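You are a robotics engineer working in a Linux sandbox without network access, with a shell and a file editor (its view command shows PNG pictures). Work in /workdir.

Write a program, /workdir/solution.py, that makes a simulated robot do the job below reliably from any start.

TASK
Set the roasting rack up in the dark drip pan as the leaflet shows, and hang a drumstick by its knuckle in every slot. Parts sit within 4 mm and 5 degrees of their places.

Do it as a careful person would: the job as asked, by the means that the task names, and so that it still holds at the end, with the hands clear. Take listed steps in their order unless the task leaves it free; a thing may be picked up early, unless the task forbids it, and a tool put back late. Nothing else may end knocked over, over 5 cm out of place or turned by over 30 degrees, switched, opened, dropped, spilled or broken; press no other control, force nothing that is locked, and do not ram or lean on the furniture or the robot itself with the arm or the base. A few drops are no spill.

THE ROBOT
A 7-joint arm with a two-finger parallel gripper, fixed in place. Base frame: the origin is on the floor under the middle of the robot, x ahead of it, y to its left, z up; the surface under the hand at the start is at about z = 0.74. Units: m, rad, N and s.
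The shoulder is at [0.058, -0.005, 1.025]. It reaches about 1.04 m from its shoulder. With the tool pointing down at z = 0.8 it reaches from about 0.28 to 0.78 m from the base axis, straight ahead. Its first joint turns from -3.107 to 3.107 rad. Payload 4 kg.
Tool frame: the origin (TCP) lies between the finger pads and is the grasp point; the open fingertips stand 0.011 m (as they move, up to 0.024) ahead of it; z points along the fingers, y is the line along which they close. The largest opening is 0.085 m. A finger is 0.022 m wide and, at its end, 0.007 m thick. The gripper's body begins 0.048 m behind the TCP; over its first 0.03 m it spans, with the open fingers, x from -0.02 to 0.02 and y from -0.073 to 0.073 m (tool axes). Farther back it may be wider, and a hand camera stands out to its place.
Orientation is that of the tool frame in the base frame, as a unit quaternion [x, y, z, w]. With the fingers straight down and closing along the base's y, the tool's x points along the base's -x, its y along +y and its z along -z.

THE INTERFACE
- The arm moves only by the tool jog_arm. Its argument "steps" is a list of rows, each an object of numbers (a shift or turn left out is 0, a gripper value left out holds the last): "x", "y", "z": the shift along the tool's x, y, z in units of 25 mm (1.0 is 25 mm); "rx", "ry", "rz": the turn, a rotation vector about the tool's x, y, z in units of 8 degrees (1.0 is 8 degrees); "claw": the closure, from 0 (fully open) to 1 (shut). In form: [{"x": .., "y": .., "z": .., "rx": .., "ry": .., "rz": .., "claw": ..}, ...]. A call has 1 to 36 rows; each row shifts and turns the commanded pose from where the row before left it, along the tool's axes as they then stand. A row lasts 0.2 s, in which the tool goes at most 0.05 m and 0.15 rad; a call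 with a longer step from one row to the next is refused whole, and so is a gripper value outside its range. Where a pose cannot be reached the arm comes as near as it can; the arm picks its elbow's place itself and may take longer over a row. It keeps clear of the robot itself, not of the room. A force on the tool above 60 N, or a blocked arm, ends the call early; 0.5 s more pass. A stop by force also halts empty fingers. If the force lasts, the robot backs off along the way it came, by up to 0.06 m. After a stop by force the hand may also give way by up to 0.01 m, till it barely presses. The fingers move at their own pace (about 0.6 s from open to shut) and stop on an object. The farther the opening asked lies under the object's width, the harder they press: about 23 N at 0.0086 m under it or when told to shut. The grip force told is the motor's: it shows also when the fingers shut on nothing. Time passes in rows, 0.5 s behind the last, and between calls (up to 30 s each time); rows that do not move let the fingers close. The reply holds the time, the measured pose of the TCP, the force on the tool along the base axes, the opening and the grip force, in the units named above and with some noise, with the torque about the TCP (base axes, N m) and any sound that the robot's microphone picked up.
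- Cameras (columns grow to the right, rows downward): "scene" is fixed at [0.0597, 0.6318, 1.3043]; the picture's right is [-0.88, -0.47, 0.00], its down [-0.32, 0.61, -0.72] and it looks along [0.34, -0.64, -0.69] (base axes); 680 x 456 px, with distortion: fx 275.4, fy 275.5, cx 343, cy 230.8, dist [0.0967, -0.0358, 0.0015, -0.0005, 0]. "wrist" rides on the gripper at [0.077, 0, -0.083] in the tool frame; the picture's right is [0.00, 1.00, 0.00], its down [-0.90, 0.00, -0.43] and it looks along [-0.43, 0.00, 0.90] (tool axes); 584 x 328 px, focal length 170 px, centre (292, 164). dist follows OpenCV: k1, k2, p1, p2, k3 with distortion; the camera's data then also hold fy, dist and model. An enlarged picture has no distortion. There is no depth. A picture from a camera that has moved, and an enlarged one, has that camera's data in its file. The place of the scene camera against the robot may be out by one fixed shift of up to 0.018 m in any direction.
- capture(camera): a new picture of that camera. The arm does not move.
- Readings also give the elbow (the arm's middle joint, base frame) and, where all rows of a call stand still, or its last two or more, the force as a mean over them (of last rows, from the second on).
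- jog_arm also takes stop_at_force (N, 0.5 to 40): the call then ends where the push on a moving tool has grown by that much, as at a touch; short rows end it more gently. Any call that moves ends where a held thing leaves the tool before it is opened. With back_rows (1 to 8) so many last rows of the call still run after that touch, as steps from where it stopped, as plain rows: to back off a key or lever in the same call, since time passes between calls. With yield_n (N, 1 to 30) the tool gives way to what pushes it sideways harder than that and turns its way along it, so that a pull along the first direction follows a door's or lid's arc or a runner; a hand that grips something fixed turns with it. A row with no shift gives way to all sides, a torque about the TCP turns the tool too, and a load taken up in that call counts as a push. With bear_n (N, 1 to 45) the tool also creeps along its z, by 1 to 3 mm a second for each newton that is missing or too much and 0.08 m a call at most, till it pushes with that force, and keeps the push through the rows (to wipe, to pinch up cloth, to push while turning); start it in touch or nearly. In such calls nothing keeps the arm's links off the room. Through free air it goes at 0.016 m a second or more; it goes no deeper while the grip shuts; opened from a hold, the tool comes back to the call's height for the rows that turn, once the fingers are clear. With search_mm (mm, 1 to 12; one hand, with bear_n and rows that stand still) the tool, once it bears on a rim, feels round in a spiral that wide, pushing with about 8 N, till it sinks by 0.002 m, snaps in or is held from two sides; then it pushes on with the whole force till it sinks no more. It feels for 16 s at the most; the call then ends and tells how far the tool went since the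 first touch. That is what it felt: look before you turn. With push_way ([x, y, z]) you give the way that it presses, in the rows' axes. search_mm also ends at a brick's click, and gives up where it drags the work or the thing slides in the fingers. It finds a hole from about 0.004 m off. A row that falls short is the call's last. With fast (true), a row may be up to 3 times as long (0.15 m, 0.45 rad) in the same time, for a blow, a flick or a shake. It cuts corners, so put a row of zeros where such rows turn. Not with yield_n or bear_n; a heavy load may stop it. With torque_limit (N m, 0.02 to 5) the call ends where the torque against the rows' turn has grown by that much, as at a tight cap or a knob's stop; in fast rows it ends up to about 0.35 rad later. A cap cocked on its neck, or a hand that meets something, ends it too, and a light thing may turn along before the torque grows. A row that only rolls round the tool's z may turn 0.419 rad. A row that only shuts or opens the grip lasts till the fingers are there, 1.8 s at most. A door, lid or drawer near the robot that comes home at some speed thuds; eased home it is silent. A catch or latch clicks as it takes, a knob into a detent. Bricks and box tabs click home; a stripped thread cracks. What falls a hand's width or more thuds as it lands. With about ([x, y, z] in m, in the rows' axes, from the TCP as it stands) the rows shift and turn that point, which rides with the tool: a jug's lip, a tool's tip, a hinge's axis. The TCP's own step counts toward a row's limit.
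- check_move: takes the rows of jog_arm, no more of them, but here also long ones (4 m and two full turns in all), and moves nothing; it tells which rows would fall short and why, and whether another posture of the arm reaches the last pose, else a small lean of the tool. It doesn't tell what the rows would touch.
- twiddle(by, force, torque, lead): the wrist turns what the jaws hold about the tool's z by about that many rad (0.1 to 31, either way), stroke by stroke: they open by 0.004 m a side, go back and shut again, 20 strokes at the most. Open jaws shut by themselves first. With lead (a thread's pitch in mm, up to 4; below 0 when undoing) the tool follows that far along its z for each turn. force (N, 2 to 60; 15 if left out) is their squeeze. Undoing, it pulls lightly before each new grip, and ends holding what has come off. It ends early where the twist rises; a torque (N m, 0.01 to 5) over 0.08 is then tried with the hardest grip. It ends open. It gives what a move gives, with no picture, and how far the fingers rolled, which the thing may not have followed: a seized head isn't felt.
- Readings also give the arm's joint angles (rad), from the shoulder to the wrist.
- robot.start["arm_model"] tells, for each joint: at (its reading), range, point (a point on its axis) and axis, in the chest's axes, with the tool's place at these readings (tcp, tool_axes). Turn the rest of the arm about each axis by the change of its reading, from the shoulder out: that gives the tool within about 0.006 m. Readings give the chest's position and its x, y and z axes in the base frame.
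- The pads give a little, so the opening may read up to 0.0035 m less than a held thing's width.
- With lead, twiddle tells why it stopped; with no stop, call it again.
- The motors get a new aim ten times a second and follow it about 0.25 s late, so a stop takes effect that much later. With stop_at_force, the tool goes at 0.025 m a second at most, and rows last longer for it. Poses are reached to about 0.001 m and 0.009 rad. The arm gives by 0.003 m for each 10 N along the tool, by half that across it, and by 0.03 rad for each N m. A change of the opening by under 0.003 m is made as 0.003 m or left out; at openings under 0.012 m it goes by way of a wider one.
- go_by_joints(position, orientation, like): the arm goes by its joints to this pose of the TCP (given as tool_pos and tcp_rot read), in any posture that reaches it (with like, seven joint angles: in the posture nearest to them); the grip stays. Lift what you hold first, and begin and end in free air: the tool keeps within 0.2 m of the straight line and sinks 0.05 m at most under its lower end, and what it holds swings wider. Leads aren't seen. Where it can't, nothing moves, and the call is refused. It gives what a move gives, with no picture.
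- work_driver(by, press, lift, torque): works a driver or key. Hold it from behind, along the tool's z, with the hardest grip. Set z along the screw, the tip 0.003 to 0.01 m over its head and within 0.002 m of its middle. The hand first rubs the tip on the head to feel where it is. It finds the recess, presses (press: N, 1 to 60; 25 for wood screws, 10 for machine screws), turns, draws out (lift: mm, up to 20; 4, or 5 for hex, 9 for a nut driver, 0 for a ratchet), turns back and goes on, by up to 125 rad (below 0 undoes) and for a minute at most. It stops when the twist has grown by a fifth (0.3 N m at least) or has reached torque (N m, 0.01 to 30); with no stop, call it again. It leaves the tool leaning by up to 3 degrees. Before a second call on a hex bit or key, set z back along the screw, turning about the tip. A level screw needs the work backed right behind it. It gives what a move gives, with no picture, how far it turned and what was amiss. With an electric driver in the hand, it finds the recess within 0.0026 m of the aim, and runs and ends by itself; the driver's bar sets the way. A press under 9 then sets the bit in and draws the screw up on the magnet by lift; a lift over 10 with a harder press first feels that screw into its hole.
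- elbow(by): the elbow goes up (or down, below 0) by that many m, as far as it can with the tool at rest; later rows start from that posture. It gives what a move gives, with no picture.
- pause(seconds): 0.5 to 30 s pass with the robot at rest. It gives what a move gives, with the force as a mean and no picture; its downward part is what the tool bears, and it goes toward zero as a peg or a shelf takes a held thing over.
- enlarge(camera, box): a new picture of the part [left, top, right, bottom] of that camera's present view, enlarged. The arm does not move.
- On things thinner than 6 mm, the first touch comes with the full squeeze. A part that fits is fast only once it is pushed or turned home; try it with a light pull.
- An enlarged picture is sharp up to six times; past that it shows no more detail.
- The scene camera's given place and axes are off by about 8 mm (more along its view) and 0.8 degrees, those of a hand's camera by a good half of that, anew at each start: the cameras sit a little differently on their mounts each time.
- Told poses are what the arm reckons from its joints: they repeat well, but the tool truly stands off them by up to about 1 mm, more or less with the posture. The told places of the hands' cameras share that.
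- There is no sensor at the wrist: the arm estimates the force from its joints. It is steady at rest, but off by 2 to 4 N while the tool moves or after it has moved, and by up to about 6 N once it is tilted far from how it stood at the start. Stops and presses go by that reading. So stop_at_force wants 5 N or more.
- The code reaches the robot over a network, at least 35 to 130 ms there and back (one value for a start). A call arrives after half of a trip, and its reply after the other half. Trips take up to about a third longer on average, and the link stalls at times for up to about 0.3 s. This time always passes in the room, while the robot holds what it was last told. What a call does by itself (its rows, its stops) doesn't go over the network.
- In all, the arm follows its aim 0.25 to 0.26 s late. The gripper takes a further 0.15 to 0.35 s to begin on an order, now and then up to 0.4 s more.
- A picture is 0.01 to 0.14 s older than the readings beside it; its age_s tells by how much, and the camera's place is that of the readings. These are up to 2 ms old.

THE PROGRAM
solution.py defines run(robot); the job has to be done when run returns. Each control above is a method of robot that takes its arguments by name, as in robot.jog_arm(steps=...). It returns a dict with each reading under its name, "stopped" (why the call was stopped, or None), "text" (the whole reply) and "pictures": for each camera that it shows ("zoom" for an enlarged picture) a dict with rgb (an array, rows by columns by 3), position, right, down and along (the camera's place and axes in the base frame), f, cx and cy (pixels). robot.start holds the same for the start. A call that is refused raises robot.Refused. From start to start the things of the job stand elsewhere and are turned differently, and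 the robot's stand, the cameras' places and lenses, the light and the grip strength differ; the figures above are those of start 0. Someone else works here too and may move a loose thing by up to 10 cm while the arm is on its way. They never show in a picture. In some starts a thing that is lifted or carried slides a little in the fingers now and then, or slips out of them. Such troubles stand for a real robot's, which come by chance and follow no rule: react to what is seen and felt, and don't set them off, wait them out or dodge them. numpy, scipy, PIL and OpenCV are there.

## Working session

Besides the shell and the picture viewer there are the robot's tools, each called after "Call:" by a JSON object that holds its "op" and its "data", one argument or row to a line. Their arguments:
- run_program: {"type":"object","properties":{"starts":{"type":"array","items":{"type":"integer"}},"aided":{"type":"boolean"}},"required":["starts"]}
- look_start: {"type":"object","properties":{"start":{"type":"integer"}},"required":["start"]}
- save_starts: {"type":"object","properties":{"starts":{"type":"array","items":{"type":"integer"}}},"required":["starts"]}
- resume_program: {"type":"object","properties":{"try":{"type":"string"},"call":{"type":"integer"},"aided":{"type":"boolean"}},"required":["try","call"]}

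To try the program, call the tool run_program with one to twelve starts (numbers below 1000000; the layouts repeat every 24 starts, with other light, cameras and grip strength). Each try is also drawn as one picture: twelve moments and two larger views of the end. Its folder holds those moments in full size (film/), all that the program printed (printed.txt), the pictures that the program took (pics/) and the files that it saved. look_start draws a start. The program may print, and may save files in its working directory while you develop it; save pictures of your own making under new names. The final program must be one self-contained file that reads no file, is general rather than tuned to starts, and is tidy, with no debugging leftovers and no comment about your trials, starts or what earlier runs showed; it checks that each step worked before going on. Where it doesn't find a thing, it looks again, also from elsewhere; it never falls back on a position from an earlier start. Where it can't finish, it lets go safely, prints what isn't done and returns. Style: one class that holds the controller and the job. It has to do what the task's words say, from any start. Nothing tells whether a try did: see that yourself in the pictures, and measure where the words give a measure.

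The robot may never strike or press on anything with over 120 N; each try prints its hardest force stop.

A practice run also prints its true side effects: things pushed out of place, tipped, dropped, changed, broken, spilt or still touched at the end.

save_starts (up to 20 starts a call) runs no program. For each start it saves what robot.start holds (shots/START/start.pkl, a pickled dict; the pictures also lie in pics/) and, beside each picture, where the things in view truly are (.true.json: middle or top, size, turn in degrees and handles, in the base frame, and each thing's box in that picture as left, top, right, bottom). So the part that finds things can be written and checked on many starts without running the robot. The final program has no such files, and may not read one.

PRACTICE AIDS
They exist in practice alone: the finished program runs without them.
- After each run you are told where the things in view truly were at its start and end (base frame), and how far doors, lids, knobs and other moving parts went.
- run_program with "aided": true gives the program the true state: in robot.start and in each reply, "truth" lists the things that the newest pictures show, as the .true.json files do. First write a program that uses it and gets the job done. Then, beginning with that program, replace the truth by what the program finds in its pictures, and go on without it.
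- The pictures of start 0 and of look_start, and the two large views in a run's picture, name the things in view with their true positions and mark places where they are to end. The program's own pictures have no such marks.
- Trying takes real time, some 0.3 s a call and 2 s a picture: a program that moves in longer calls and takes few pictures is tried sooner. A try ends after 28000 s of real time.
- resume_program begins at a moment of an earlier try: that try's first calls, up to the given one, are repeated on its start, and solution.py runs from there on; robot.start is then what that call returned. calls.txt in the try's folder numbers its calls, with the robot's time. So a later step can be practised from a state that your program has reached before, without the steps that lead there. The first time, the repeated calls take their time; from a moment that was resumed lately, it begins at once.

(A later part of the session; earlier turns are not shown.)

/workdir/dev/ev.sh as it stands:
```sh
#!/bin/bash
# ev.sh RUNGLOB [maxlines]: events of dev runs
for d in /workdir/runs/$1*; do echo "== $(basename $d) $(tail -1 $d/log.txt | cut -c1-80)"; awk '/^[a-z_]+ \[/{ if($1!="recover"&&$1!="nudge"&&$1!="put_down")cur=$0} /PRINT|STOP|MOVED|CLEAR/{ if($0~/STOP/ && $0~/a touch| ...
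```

```bash
cd /workdir; wc -l dev/*.py; bash dev/ev.sh 049
```

```text
   147 dev/arm.py
    19 dev/aud.py
    42 dev/base.py
     8 dev/cal.py
   162 dev/core.py
    17 dev/cp.py
    68 dev/dry.py
    13 dev/ed.py
    15 dev/eg.py
    10 dev/end.py
    37 dev/ex1.py
    10 dev/exh.py
    28 dev/ff.py
    24 dev/ff2.py
    26 dev/fm0.py
     9 dev/fm1.py
    15 dev/fm2.py
    13 dev/fm3.py
    25 dev/fp.py
    79 dev/geo.py
    31 dev/inh.py
   950 dev/job.py
    12 dev/kd.py
    34 dev/kin.py
    21 dev/kn.py
    22 dev/kv.py
    18 dev/ky.py
    33 dev/lab.py
    18 dev/lf0.py
    25 dev/lf1.py
    12 dev/lf2.py
    18 dev/lf3.py
     6 dev/lf4.py
    17 dev/lf5.py
   119 dev/log.py
    10 dev/mk.py
    12 dev/mont.py
    13 dev/multi.py
    14 dev/mv.py
     4 dev/off.py
   183 dev/p1.py
   217 dev/p2.py
   211 dev/p3.py
    32 dev/plan_test.py
    97 dev/proto.py
    11 dev/sc.py
    21 dev/sc2.py
    13 dev/sc3.py
    14 dev/sc4.py
    32 dev/see.py
   173 dev/shapes.py
     6 dev/show.py
    16 dev/sl.py
     8 dev/so.py
    23 dev/sp.py
     9 dev/sp2.py
    13 dev/sp3.py
     8 dev/sp4.py
    13 dev/st.py
    20 dev/t_drop.py
    20 dev/t_drop2.py
    29 dev/t_move.py
    14 dev/t_slide.py
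    11 dev/t_up.py
    15 dev/tp.py
   214 dev/vis.py
  3579 total
== 049_start123 END t=641 calls=355 pics=110 real=1203 cpu=55
seat_frame [1.0] t=58 call=26: STOP 90.5 row 14: the force on the tool changed by as much as was asked | 
seat_plate [] t=162 call=79: STOP 171.9 row 6: the force on the tool changed by as much as was asked | 
hang [-1.0, 0.084] t=238 call=115: STOP 278.2 row 5: the arm was blocked (hand on something outside) | row 5: the arm was blocked (hand on something outside) | CLEAR -10.3 () | MOVED drumstick [0.432, 0.483, 0.77] 48.0 97 | MOVED 
hang [-1.0, 0.028] t=381 call=192: the arm fell short | CLEAR 1.8 () | MOVED drumstick [0.434, 0.464, 0.77] 29.0 97 | 
hang [1.0, 0.084] t=527 call=275: the arm fell short | CLEAR -6.3 () | 
set_knuckle [1.0, 0.084] t=616 call=332: CLEAR 40.0 (np.float64(0.045),) | there is no free way | 
hang [1.0, 0.084] t=641 call=355: PRINT hung 3 | 

== 049_start148 END t=241 calls=127 pics=40 real=439 cpu=24
seat_frame [-1.0] t=92 call=48: STOP 103.7 row 14: the force on the tool changed by as much as was asked | 
seat_plate [] t=130 call=69: STOP 137.4 row 7: the force on the tool changed by as much as was asked | 
hang [-1.0, 0.084] t=166 call=87: INJECT upright | CLEAR -7.3 () | 

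== 049_start149 END t=832 calls=481 pics=186 real=1497 cpu=88
seat_frame [-1.0] t=90 call=47: STOP 101.0 row 14: the force on the tool changed by as much as was asked | 
seat_plate [] t=125 call=68: STOP 132.6 row 6: the force on the tool changed by as much as was asked | 
hang [-1.0, 0.084] t=160 call=86: STOP 186.5 row 6: the held thing left the tool | it slipped out of the fingers | 
hang [-1.0, 0.084] t=197 call=108: INJECT upright | CLEAR 3.9 () | MOVED drumstick [0.531, 0.45, 0.766] -58.0 105 | 
hang [-1.0, 0.084] t=252 call=142: it lay badly and has to be laid down anew | 
hang [-1.0, 0.084] t=315 call=178: it can't be hung as it is held | 
set_knuckle [-1.0, 0.084] t=401 call=223: it doesn't stay in its place | MOVED drumstick [0.751, 0.158, 0.77] -123.0 96 | 
hang [-1.0, 0.028] t=528 call=294: it lay badly and has to be laid down anew | 
hang [-1.0, 0.028] t=574 call=325: it lay badly and has to be laid down anew | MOVED drumstick [0.689, -0.045, 0.77] 45.0 96 | 
hang [-1.0, 0.028] t=630 call=356: it lay badly and has to be laid down anew | MOVED drumstick [0.665, 0.09, 0.77] 164.0 96 | 
hang [-1.0, 0.028] t=670 call=384: it can't be hung as it is held | 
hang [-1.0, 0.028] t=720 call=412: the arm fell short | CLEAR -7.3 () | MOVED drumstick [0.423, 0.41, 0.77] 47.0 96 | 
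```

```bash
cd /workdir; cat dev/job.py | sed -n 1,480p
```

```text
# ---------------------------------------------------------------- the job

def by_faces(x, lean):
    """A frame held by the faces of its bar, from above."""
    grasp = shift(x, 0, 0.111) @ turn(Y, -lean) @ pose((0, 0, 0), -UP, -X)
    return SimpleNamespace(grasp=grasp, opening=0.034, beyond=0.0, widths=(0.004, 0.01), merit=9)


def by_edges(lean, x, way):
    """A frame held by the edges of its bar with the very tips of the fingers, which go on beyond that if there is room."""
    depth = (0.002 - 0.011 * abs(np.sin(np.radians(lean)))) / np.cos(np.radians(lean)) - finger_tip(0.034)
    grasp = shift(x, 0, 0.1095) @ turn(UP, lean) @ pose((0, depth, 0), Y, way * X)
    return SimpleNamespace(grasp=grasp, opening=0.034, beyond=0.012, widths=(0.021, 0.028), merit=4)


def by_leg(z, lean, roll, x, way):
    """A frame held by a leg, which serves only to bring it into the open."""
    grasp = shift(x, 0, z) @ turn(UP, roll) @ turn(X, lean) @ pose((0, 0.001 - finger_tip(0.017), 0), Y, way * UP)
    return SimpleNamespace(grasp=grasp, opening=0.017, beyond=0.008, widths=(0.003, 0.009), merit=0)


FRAME_HOLDS = [by_faces(*how) for how in ((0.001, 32), (0, 40), (-0.01, 44), (-0.02, 46))]
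FRAME_HOLDS += [by_edges(*how) for how in itertools.product((0, 15, -15, 30, -30, 42, -42), (0, 0.011, -0.011), (1, -1))]
FRAME_HOLDS += [by_leg(*how) for how in itertools.product((0.075, 0.055, 0.035), (0, 20, -20), (0, 25, -25), (0.042, -0.042), (1, -1))]
TIPPED_FRAMES = [shift(0, 0, 0.11 - drop) @ turn(Y, pitch) @ shift(0, 0, -0.11) for drop in (0, 0.003) for pitch in np.arange(-4.5, 5, 1.5)]
SHIFTED_FRAMES = [shift(x) for x in np.arange(-0.024, 0.025, 0.002)]
TURNED_FRAMES = [shift(0.003 * x, 0.003 * y) @ turn(UP, 4 * yaw) for x in range(-2, 3) for y in range(-3, 4) for yaw in range(-2, 3)]
FRAME_LAID = shift(0, 0.07, 0.005) @ turn(UP, 180) @ turn(X, -90)
PLATE_GRASP = shift(0, 0, 0.028) @ turn(X, 14) @ pose((0, 0, 0), -UP, Y)
BELLY = SimpleNamespace(at=shift(), grasp=pose((0, 0.011, 0), -Y, UP), opening=0.058, shut=0.0365, widths=(0.0385, 0.048))
SHANK = SimpleNamespace(at=shift(0, 0, 0.053), grasp=pose((0, 0.017, 0), -Y, UP), opening=0.03, shut=0.0115, widths=(0.0125, 0.024))
PLATE_SEAT, HAND_BACK = shift(0, 0, 0.129), shift(0, 0, -0.075)
KNUCKLE_X, KNUCKLE_Z = 0.036, 0.0065
WIDE_OPEN, EDGEWISE, SEAT = 0.0855, 0.015, 0.004
FIRM_GRIP = 22  # newtons: holds a drumstick and doesn't crush it


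class RackBuilder:
    """Moves the arm, looks and does the job. A step that doesn't work raises RuntimeError and is tried anew."""

    def __init__(self, robot):
        self.robot, self.arm = robot, make_arm(robot.start)
        self.held = self.way_out = None
        self.read(robot.start)
        self.parted_at = self.tool
        self.lens = make_view(robot.start["pictures"]["wrist"])
        self.camera, self.mount = inv(self.tool) @ self.lens.told, np.eye(4)
        self.board = self.pan = self.stand = self.plate = self.leaflet = None
        self.spare_frames, self.frames, self.lying, self.hung = [], {}, [], {}
        self.built = self.none_left = self.upset = False
        self.patience = 30

    def build(self):
        left = self.work()
        self.let_go()
        print(f"Not done: {', '.join(left)}." if left else "Done: the rack stands and eight drumsticks hang in it.")

    def work(self):
        """Does the leaflet's steps. Gives a list of what isn't done."""
        parts = [("finding the pan", self.survey), ("the far frame", self.set_frame, 1), ("the near frame", self.set_frame, -1),
                 ("the plate", self.set_plate)]
        for name, *step in parts:
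            if not self.attempt(name, *step):
                return [f"{name} and all that follows it"]
        self.built = True
        for _ in range(2):
            self.none_left = False
            done = {"setting the left knuckles right": self.fill(-1), "setting the right knuckles right": self.fill(1),
                    "centring the plate": self.attempt("the plate", self.centre_plate),
                    "the last look": self.attempt("the last look", self.inspect)}
            if len(self.hung) == 8 and all(done.values()):
                break
        return [name for name in done if not done[name]] + [f"{8 - len(self.hung)} of the drumsticks"] * (len(self.hung) < 8)

    def attempt(self, name, step, *args, tries=5):
        """Tells whether a step worked within some tries. All steps share one stock of patience."""
        for _ in range(min(tries, self.patience)):
            try:
                if self.upset:
                    self.recover()
                step(*args)
                return True
            except (RuntimeError, self.robot.Refused) as trouble:
                print(f"Trouble with {name}: {trouble}")
                self.patience, self.upset = self.patience - 1, True
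        return False

    def recover(self):
        """Brings the hand into free air, lays down what can be taken anew, and looks what the rack has come to."""
        self.back_out()
        if self.held and self.held.body is not FRAME_BODY:
            self.put_down()
        if self.built:
            self.inspect()
        elif self.stand is not None and len(self.frames) < 2:
            self.find_rack()
        self.upset = False

    def let_go(self):
        """Leaves the hand empty and clear. What can't be brought back is lowered where it is."""
        with suppress(RuntimeError, self.robot.Refused):
            self.back_out()
            if self.held:
                self.put_down()
        with suppress(RuntimeError, self.robot.Refused):
            if self.held:
                self.lower(at_height(self.tool, BOARD))

    # ------------------------------------------------------------ moving

    def read(self, reply):
        self.tool = shift(*reply["tool_pos"])
        self.tool[:3, :3] = Rotation.from_quat(reply["tcp_rot"]).as_matrix()
        self.joints, self.width, self.squeeze = np.array(reply["joint angles"]), reply["gripper_width"], reply["gripper_force"]
        stopped = reply.get("stopped")
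        if self.held and (self.width < self.held.least_width or "left the tool" in (stopped or "")):
            self.held, self.parted_at = None, self.tool
            raise RuntimeError("it slipped out of the fingers")
        return stopped

    def jog(self, *way, step=0.03, **limits):
        """Goes straight through these poses. Tells why it stopped short, if it did."""
        rows = []
        for A, B in zip((self.tool, *way), way):
            distance, angle = gap(A, B)
            count = int(max(distance / step, angle / 6.5)) + 1
            poses = [between(A, B, k / count) for k in range(count + 1)]
            rows += [untwist(inv(P) @ Q) / np.repeat([0.025, np.radians(8)], 3) for P, Q in zip(poses, poses[1:])]
        for first in range(0, len(rows), 36):
            steps = [dict(zip(("x", "y", "z", "rx", "ry", "rz"), row.tolist())) for row in rows[first:first + 36]]
            stopped = self.read(self.robot.jog_arm(steps=steps, **limits))
            if stopped:
                return stopped
        return None

    def go(self, *way, **options):
        stopped = self.jog(*way, **options)
        distance, angle = gap(self.tool, way[-1])
        if distance > 0.006 or angle > 3:
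            raise RuntimeError(stopped or "the arm fell short")

    def back_out(self):
        way_out, self.way_out = self.way_out, None
        if way_out is not None:
            self.jog(way_out, step=0.015)

    def grip(self, width):
        self.read(self.robot.jog_arm(steps=[{"claw": float(np.clip(1 - width / WIDE_OPEN, 0, 1))}]))

    def take(self, thing, body, opening, widths):
        """Shuts the fingers to an opening on the thing at this pose, whose body is a set of points."""
        self.grip(opening)
        if not widths[0] < self.width < widths[1]:
            self.grip(widths[1] + 0.012)
            raise RuntimeError("the fingers didn't close on it")
        self.held = SimpleNamespace(grasp=inv(thing) @ self.tool, body=body, least_width=widths[0], home=thing)

    def release(self, opening):
        self.held, self.parted_at = None, self.tool
        self.grip(opening)

    def put_down(self, height=0.06):
        """Sets the held thing down: a drumstick at a free place, a part where it came from."""
        down = self.free_place() if self.held.body is SKIN else self.held.home @ self.held.grasp
        self.travel(moved(down, height * UP), down)
        self.lower(down)

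    def lower(self, down):
        """Goes down till the held thing touches, lets it go and comes back."""
        self.way_out = self.tool
        self.jog(down, step=0.01, stop_at_force=6)
        self.release(self.width + 0.014)
        self.back_out()

    def ground(self):
        """The level things that a drumstick may lie on."""
        if self.board is None:
            return [(shift(0, 0, BOARD), (0.15, -1, -0.1), (1.5, 1, 0))]
        boxes = [(self.board, *box) for box in TOP_BOXES] + [(self.pan, *box) for box in PAN_BOXES]
        return boxes + [(self.stand, *STAND_BOX)] * (self.stand is not None)

    def seated(self):
        return [self.pan @ seat for seat in self.frames.values()]

    def hanging(self):
        return [self.plate @ knuckle @ inv(KNUCKLE_AT) for knuckle in self.hung.values()]

    def on_plate(self):
        """What may cover the plate's outline: its handle and the knuckles."""
        knuckles = [carry(self.plate @ T, corners((-0.012, -0.012, -0.004), (0.012, 0.012, 0.004))) for T in self.hung.values()]
        return [carry(self.plate, corners(*PLATE_BOXES[1])), *knuckles]

    def leaflet_box(self):
        """The room that the leaflet takes or, till it has been looked for, may take."""
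        if self.leaflet is None:
            return self.board @ LEAFLET_ZONE[0], *LEAFLET_ZONE[1:]
        return self.leaflet @ LEAFLET_LEAN, *LEAFLET_BOX

    def room(self, without=None):
        """What stands in the hand's way, as far as it is known."""
        boxes = self.ground()
        if self.board is not None:
            boxes.append(self.leaflet_box())
        for frame in self.spare_frames + self.seated():
            boxes += [(frame, *box) for box in FRAME_BOXES if frame is not without]
        if self.plate is not None and self.plate is not without:
            boxes += [(self.plate, *box) for box in PLATE_BOXES]
        return SimpleNamespace(boxes=boxes, sticks=[T for T in self.lying if T is not without] + self.hanging())

    def travel(self, goal, *then):
        """Goes to a pose by the lowest way that is free, and in a posture that also suits the poses that follow it."""
        room, points = self.room(), hand_points(self.width)[::3]
        if self.held:
            points = np.vstack([points, carry(inv(self.held.grasp), self.held.body)])
        self.get_clear(room, points)
        last, margin = posture(self.arm, [goal, *then], self.joints)
        routes = []
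        for level, straight in itertools.product((0.0, 0.87, 0.9, 0.94, 0.98, 1.03, 1.09, 1.15), (bool(self.held), not self.held)):
            route = plan_route(self.arm, self.joints, last, level, straight)
            routes.append((freedom(self.arm, room, points, route), route))
            if routes[-1][0] > 0.7:
                break
        worth, route = max(routes, key=lambda route: route[0])
        if worth < 0.3 or margin < 0.03:
            self.get_clear(room, points, clearance(room, carry(self.tool, points)) + 0.005)
            raise RuntimeError("there is no free way")
        for joints in route[1:]:
            self.swing(joints)
        if gap(self.tool, goal)[0] > 0.006:
            self.go(goal)

    def get_clear(self, room, points, enough=0.005):
        """Draws the hand back, by short straight steps, from what it is too close to for a swing of the arm."""
        def freeness(way):
            return sum(clearance(room, carry(self.tool @ shift(*part * way), points)) for part in (0.3, 0.6, 1)) - 0.1 * way[2]

        ways = [0.02 * unit(way) for way in itertools.product((0, 1, -1), (0, 1, -1), (0, -1)) if any(way)]
        for _ in range(8):
            if clearance(room, carry(self.tool, points)) >= min(enough, 0.03):
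                return
            best = max(range(len(ways)), key=lambda k: freeness(ways[k]))
            goal = self.tool @ shift(*ways[best])
            self.jog(goal, step=0.01, stop_at_force=8)
            if gap(self.tool, goal)[0] > 0.01:
                del ways[best]
        raise RuntimeError("the hand is hemmed in")

    def swing(self, joints, halvings=3):
        """Goes evenly by the joints, in pieces so short that the robot has no cause to choose another way."""
        half = (self.joints + joints) / 2
        middle, goal = tool_at(self.arm, half), tool_at(self.arm, joints)
        if gap(middle, between(self.tool, goal, 0.5))[0] < 0.1 and middle[2, 3] > min(self.tool[2, 3], goal[2, 3]) - 0.03 or not halvings:
            try:
                stopped = self.read(self.robot.go_by_joints(position=goal[:3, 3].tolist(), like=joints.tolist(),
                                                            orientation=Rotation.from_matrix(goal[:3, :3]).as_quat().tolist()))
            except self.robot.Refused:
                if not halvings:
                    self.go(goal)
                    return
            else:
                if stopped:
                    raise RuntimeError(stopped)
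                return
        self.swing(half, halvings - 1)
        self.swing(joints, halvings - 1)

    # ------------------------------------------------------------ looking

    def look(self, points=None):
        """A view by the hand's camera, enlarged to these points if some are given."""
        self.lens.pose, box = self.tool @ self.camera @ self.mount, np.zeros((2, 2))
        if points is not None:
            pixels = project(self.lens, points)[0]
            box = np.clip([pixels.min(0) - 12, pixels.max(0) + 12], 0, self.lens.free.shape[::-1])
        if (box[1] - box[0]).min() > 20:
            reply, name = self.robot.enlarge(camera="wrist", box=box.ravel().tolist()), "zoom"
        else:
            reply, name = self.robot.capture(camera="wrist"), "wrist"
        hand = [carry(self.tool, [(x, *point) for x in span for point in outline]) for outline, span in hand_parts(self.width)[:12]]
        return make_view(reply["pictures"][name], self.mount, hand)

    def face(self, target, distance, yaw=0, lean=0):
        """Brings the camera over a target, turned and leaning about as asked. Tells whether there is such a place."""
        for more_yaw, more_lean in itertools.product((0, 15, -15, 30, -30), (0, 10, -10, 20, -20)):
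            eye = target @ turn(UP, yaw + more_yaw) @ turn(X, lean + more_lean) @ shift(0, 0, distance) @ turn(X, 165)
            tool = eye @ inv(self.camera)
            if posture(self.arm, [tool])[1] > 0.12 and clearance(self.room(), carry(tool, hand_points(self.width))) > 0.03:
                self.travel(tool)
                return True
        return False

    def views(self, target, distance, points=None, yaw=0):
        """Views of a target, each from another place."""
        for more_yaw, lean, farther in ((0, 0, 0), (45, 15, 0.03), (-45, 15, 0.03), (0, -15, 0.08)):
            if self.face(target, distance + farther, yaw + more_yaw, lean):
                yield self.look(points)

    def search_pan(self, view, region, half):
        """The pan, with its y away from the robot, or None."""
        outward = np.degrees(np.arctan2(region[1, 3], region[0, 3]))
        guesses = search(view, RIM, shift(0, 0, BOARD), region, half, np.arange(outward - 180, outward, 3), count=3)
        pan, score = best_fit([view], RIM, guesses, (8, 8, 0, 0, 0, 2), WIDE_REACHES)
        return pan if score > 0.4 and colour_at(view, carry(pan, SOCKETS * (0.8, 0.6, 0))).max() < 130 else None

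    def survey(self):
        """Finds the pan, and by it how the hand's camera sits on its mount."""
        ahead = shift(0.5, 0.15, BOARD)
        scene = make_view(self.robot.capture(camera="scene")["pictures"]["scene"])
        rough = self.search_pan(scene, ahead, (0.3, 0.4))
        for view in self.views(ahead @ turn(UP, -70) if rough is None else rough, 0.42):
            pan = self.search_pan(view, ahead, (0.3, 0.4))
            if pan is not None and fit_pan([self.look(carry(pan, 1.2 * corners(*PAN_BOX)))], pan, loose=1.0)[2] >= 3:
                break
        else:
            raise RuntimeError("the pan isn't in sight")
        self.board = self.pan = pan
        views, sides = [], []
        for x, distance, yaw in ((0.2, 0.36, 0), (0, 0.24, 80), (0, 0.42, 0), (0, 0.24, -80), (-0.24, 0.36, 0)):
            self.face(pan @ shift(x), distance, yaw)
            views.append(self.look(carry(pan, corners(*PAN_BOX))))
            if x:
                sides.append(self.look())
        mount = self.mount
        for _ in range(2):
            pan, change, count = fit_pan(views, pan, loose=1.0)
            mount = mount @ change
            for view in views + sides:
                view.pose = view.told @ mount
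        if count < 14:
            raise RuntimeError("the views of the pan disagree")
        self.board, self.pan, self.mount = pan, pan, mount
        for view in sides:
            self.spot_sticks(view)

    def find_leaflet(self):
        """Looks where the leaflet stands, so that what has fallen before it can be seen and reached."""
        places = itertools.product(np.arange(-0.12, 0.13, 0.03), np.arange(0.19, 0.29, 0.02), range(-16, 17, 8))
        guesses = [self.board @ shift(x, y, -0.012) @ turn(UP, yaw) for x, y, yaw in places]
        for view in self.views(self.board @ shift(0, 0.17), 0.36):
            hide(view, [carry(self.plate, corners(*PLATE_BOXES[0]))] if self.built else [])
            leaflet, score = best_fit([view], LEAFLET, guesses, (15, 15, 0, 0, 0, 4), (0.02, 0.01, 0.005, 0.003))
            if score > 0.6 and shows(view, carry(leaflet, LEAFLET.outline(UP)[0])) > 0.6:
                self.leaflet = leaflet
                return

    def spot_pan(self, view):
        """Follows the pan, which may have moved. Tells whether the view shows it."""
        pan, score = fit([view], RIM, self.pan, (8, 8, 0, 0, 0, 2), WIDE_REACHES)
        if score < 0.65:
            pan = self.search_pan(view, self.pan, (0.15, 0.15))
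        if pan is None:
            return False
        self.pan = fit_pan([view], pan if pan[:3, 1] @ self.pan[:3, 1] > 0 else pan @ turn(UP, 180))[0]
        return score >= 0.65

    def find_rack(self):
        """Looks where the pan is and which frames stand in it. Those that were set there have to."""
        standing = {}
        for view in self.views(self.pan, 0.33, carry(self.pan, corners((-0.07, -0.14, 0), (0.07, 0.14, 0.13))), yaw=80):
            if self.spot_pan(view):
                fits = {end: self.fit_frame(view, self.pan @ shift(0, end * 0.122, SEAT)) for end in (1, -1)}
                standing.update({end: inv(self.pan) @ frame for end, (frame, score) in fits.items() if score > 0.55})
                self.frames.update(standing)
                if len(standing) == len(self.frames):
                    return
        self.frames = standing
        raise RuntimeError("the pan or a frame in it isn't in sight")

    @staticmethod
    def fit_frame(view, feet):
        return best_fit([view], FRAME, [feet @ turn(X, lean) for lean in (-2, 0, 2)], (0.7, 0.7, 0, 1.5, 0, 0.3), REACHES[2:])

    def spot_stand(self, view):
        """Follows the stand and the frames in it. Tells whether the view shows it."""
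        level, spread = self.board @ shift(0, 0, 0.03), (5, 5, 2, 0, 0, 3)
        stand, score = (None, 0) if self.stand is None else fit([view], STAND, self.stand, spread)
        if score < 0.65:
            guesses = search(view, STAND, level, self.board, (0.5, 0.2), np.arange(-45, 45, 3), count=2)
            stand, score = best_fit([view], STAND, guesses, spread)
        if score >= 0.55:
            stand = at_height(stand, level[2, 3])
            places = [stand @ shift(0, y, -0.025) for y in (0.04, -0.04)]
            self.stand, self.spare_frames = stand, [frame for frame in places if self.fit_frame(view, frame)[1] > 0.55]
        return score >= 0.55

    def find_fallen_frame(self):
        """Looks for a frame that has fallen, first where it left the hand, then closely at it. Gives its pose, or None."""
        standing = [carry(T, FRAME_BODY) for T in self.spare_frames + self.seated()]
        lying = [self.board @ shift(0, 0, z) @ turn(X, pitch) @ shift(0, 0, -0.08)
                 for z, pitch in ((0.008, 90), (0.02, 110), (0.02, 70), (0.04, 90))]
        places = [self.fall_place(), self.board @ shift(0.3), self.board @ shift(-0.1)]
        for view in (view for place in places for view in self.views(place, 0.33, yaw=40)):
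            hide(view, standing)
            guesses = [T for F in lying for T in search(view, BARE_FRAME, F, self.board, (0.6, 0.3), np.arange(0, 360, 5))]
            guesses = [T for F in guesses for T in tilted(F, FRAME_MIDDLE, (0, -12, 12), (0, -20, 20))]
            frame, score = best_fit([view], BARE_FRAME, guesses, (5, 8, 5, 8, 5, 8), (0.01, *REACHES[:4]))
            self.spot_sticks(view)
            if score > 0.68:
                middle = pose(carry(frame, FRAME_MIDDLE), UP, self.board[:3, 0])
                views = list(self.views(middle, 0.22, carry(middle, corners((-0.08, -0.08, 0), (0.08, 0.08, 0)))))
                for tilt, reaches in ((12, WIDE_REACHES), (4, REACHES), (0, REACHES)):
                    guesses = tilted(frame, FRAME_MIDDLE, {0, -tilt, tilt}, {0, -tilt, tilt})
                    frame, score = best_fit(views, BARE_FRAME, guesses, (10, 15, 10, 10, 10, 10), reaches)
                if score > 0.4:
                    return frame
        return None

    def spot_plate(self, view):
        """Finds the plate where it lies: on the board, or else on other things. Tells whether the view shows it."""
        spread = (8, 8, 10, 6, 6, 4)
        plate, score = (None, 0) if self.plate is None else fit([view], PLATE, self.plate, spread, WIDE_REACHES)
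        for heights, tilts in (((0.003,), (0, 7, -7)), ((0.025, 0.05, 0.085, 0.13), (0, 15, -15, 30, -30))):
            if score < 0.7:
                flat = [self.board @ shift(0, 0, z) for z in heights]
                guesses = [T for F in flat for T in search(view, PLATE, F, self.board, (0.6, 0.25), np.arange(0, 180, 3), 2, 0.004)]
                guesses = [T for F in guesses for T in tilted(F, (0, 0, 0), tilts[:3], tilts)]
                plate, score = best_fit([view], PLATE, guesses, spread, WIDE_REACHES)
        plate, score = fit([view], PLATE, plate, spread)
        if score >= 0.62:
            self.plate = plate
        return score >= 0.62

    def spot_sticks(self, view):
        """Brings the list of loose drumsticks up to date where the view shows them."""
        def in_view(stick, share):
            return shows(view, carry(stick, SKIN)) > share and gap(stick, view.pose)[0] < 0.48

        leaflet, *box = self.leaflet_box()
        hide(view, [carry(leaflet @ shift(0, 0.012, 0.025), corners(*box))] + [carry(T, SKIN) for T in self.hanging()])
        fits = []
        if self.built:
            hide(view, [carry(self.plate, corners(*box)) for box in PLATE_BOXES])
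            fits += self.fit_upright_sticks(view)
        fits += self.fit_lying_sticks(view)
        found = [stick for stick, score in sorted(fits, key=lambda item: -item[1])
                 if score > 0.7 and in_view(stick, 0.65) and is_flesh(view, carry(stick, SPINE))]
        unseen = [T for T in self.lying
                  if not in_view(T, 0.9) or all(is_flesh(view, carry(T, part)) for part in np.split(SPINE, 3))]
        self.lying = []
        for stick in found + unseen:
            if clearance(SimpleNamespace(boxes=[], sticks=self.lying), carry(stick, [*SPINE[:6], KNUCKLE_AT[:3, 3]])) > 0.002:
                self.lying.append(stick)

    def fit_lying_sticks(self, view):
        ground, region = self.ground(), self.board @ shift(0, 0.045)
        likely = search(view, STICKS[0], self.board @ LYING, region, (0.55, 0.255), np.arange(0, 360, 6), 14, 0.004)
        for stick in self.lying + likely:
            if is_flesh(view, carry(stick, SPINE)):
                guesses = [settled(stick, ground) @ turn(Y, yaw) for yaw in (0, 12, -12, 180)]
                stick = best_fit([view], BRIGHT_STICK, guesses, (12, 0, 8, 0, 12, 0), (0.02, 0.015, 0.01, 0.007))[0]
                yield fit_stick(view, [settled(stick, ground), guesses[0]], (4, 0.5, 4, 1, 5, 0), (0.008, 0.005, 0.004))

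    def fit_upright_sticks(self, view):
        """A drumstick that slips out while it is held upright may land on its thick end and stay so."""
        place = self.fall_place()
        upright = self.board @ UPRIGHT @ turn(UP, -90 * np.sign(carry(inv(self.pan), place[:3, 3])[0]))
        for stick in search(view, GIRTH, upright, place, (0.06, 0.06), [0], 3):
            stick = fit([view], BRIGHT_STICK, stick, (10, 10, 0, 0, 0, 0), (0.015, 0.01, 0.007))[0]
            yield fit_stick(view, [stick], (3, 3, 1, 0, 0, 0), (0.006, 0.004, 0.003))

    def find_sticks(self, side):
        """Looks for the drumsticks that are missing: briefly while others are at hand, else from all sides."""
        if not self.lying and self.leaflet is None:
            self.find_leaflet()
        places = ((0.22, 0), (-0.22, 0), (0, 0.15), (0.4, 0), (-0.4, 0), (0.2, 0.15), (-0.2, 0.15))
        tours = [self.views(place, 0.34) for place in [self.fall_place()] + [self.board @ shift(side * x, y) for x, y in places]]
        for tour in tours * (1 if self.lying else 4):
            if len(self.lying) + len(self.hung) < 8 and (view := next(tour, None)):
                self.spot_sticks(view)
        self.none_left = not self.lying

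    def fall_place(self):
        """The place on the board under that where a thing last left the hand."""
        return pose(np.r_[self.parted_at[:2, 3], BOARD], UP, self.board[:3, 0])

    def follow_plate(self, view):
        """Follows the plate on its frames, and with it the whole rack. Tells whether the view shows it.

        The plate keeps the height at which it shows, since that makes up for how far the arm stands off its told pose.
```

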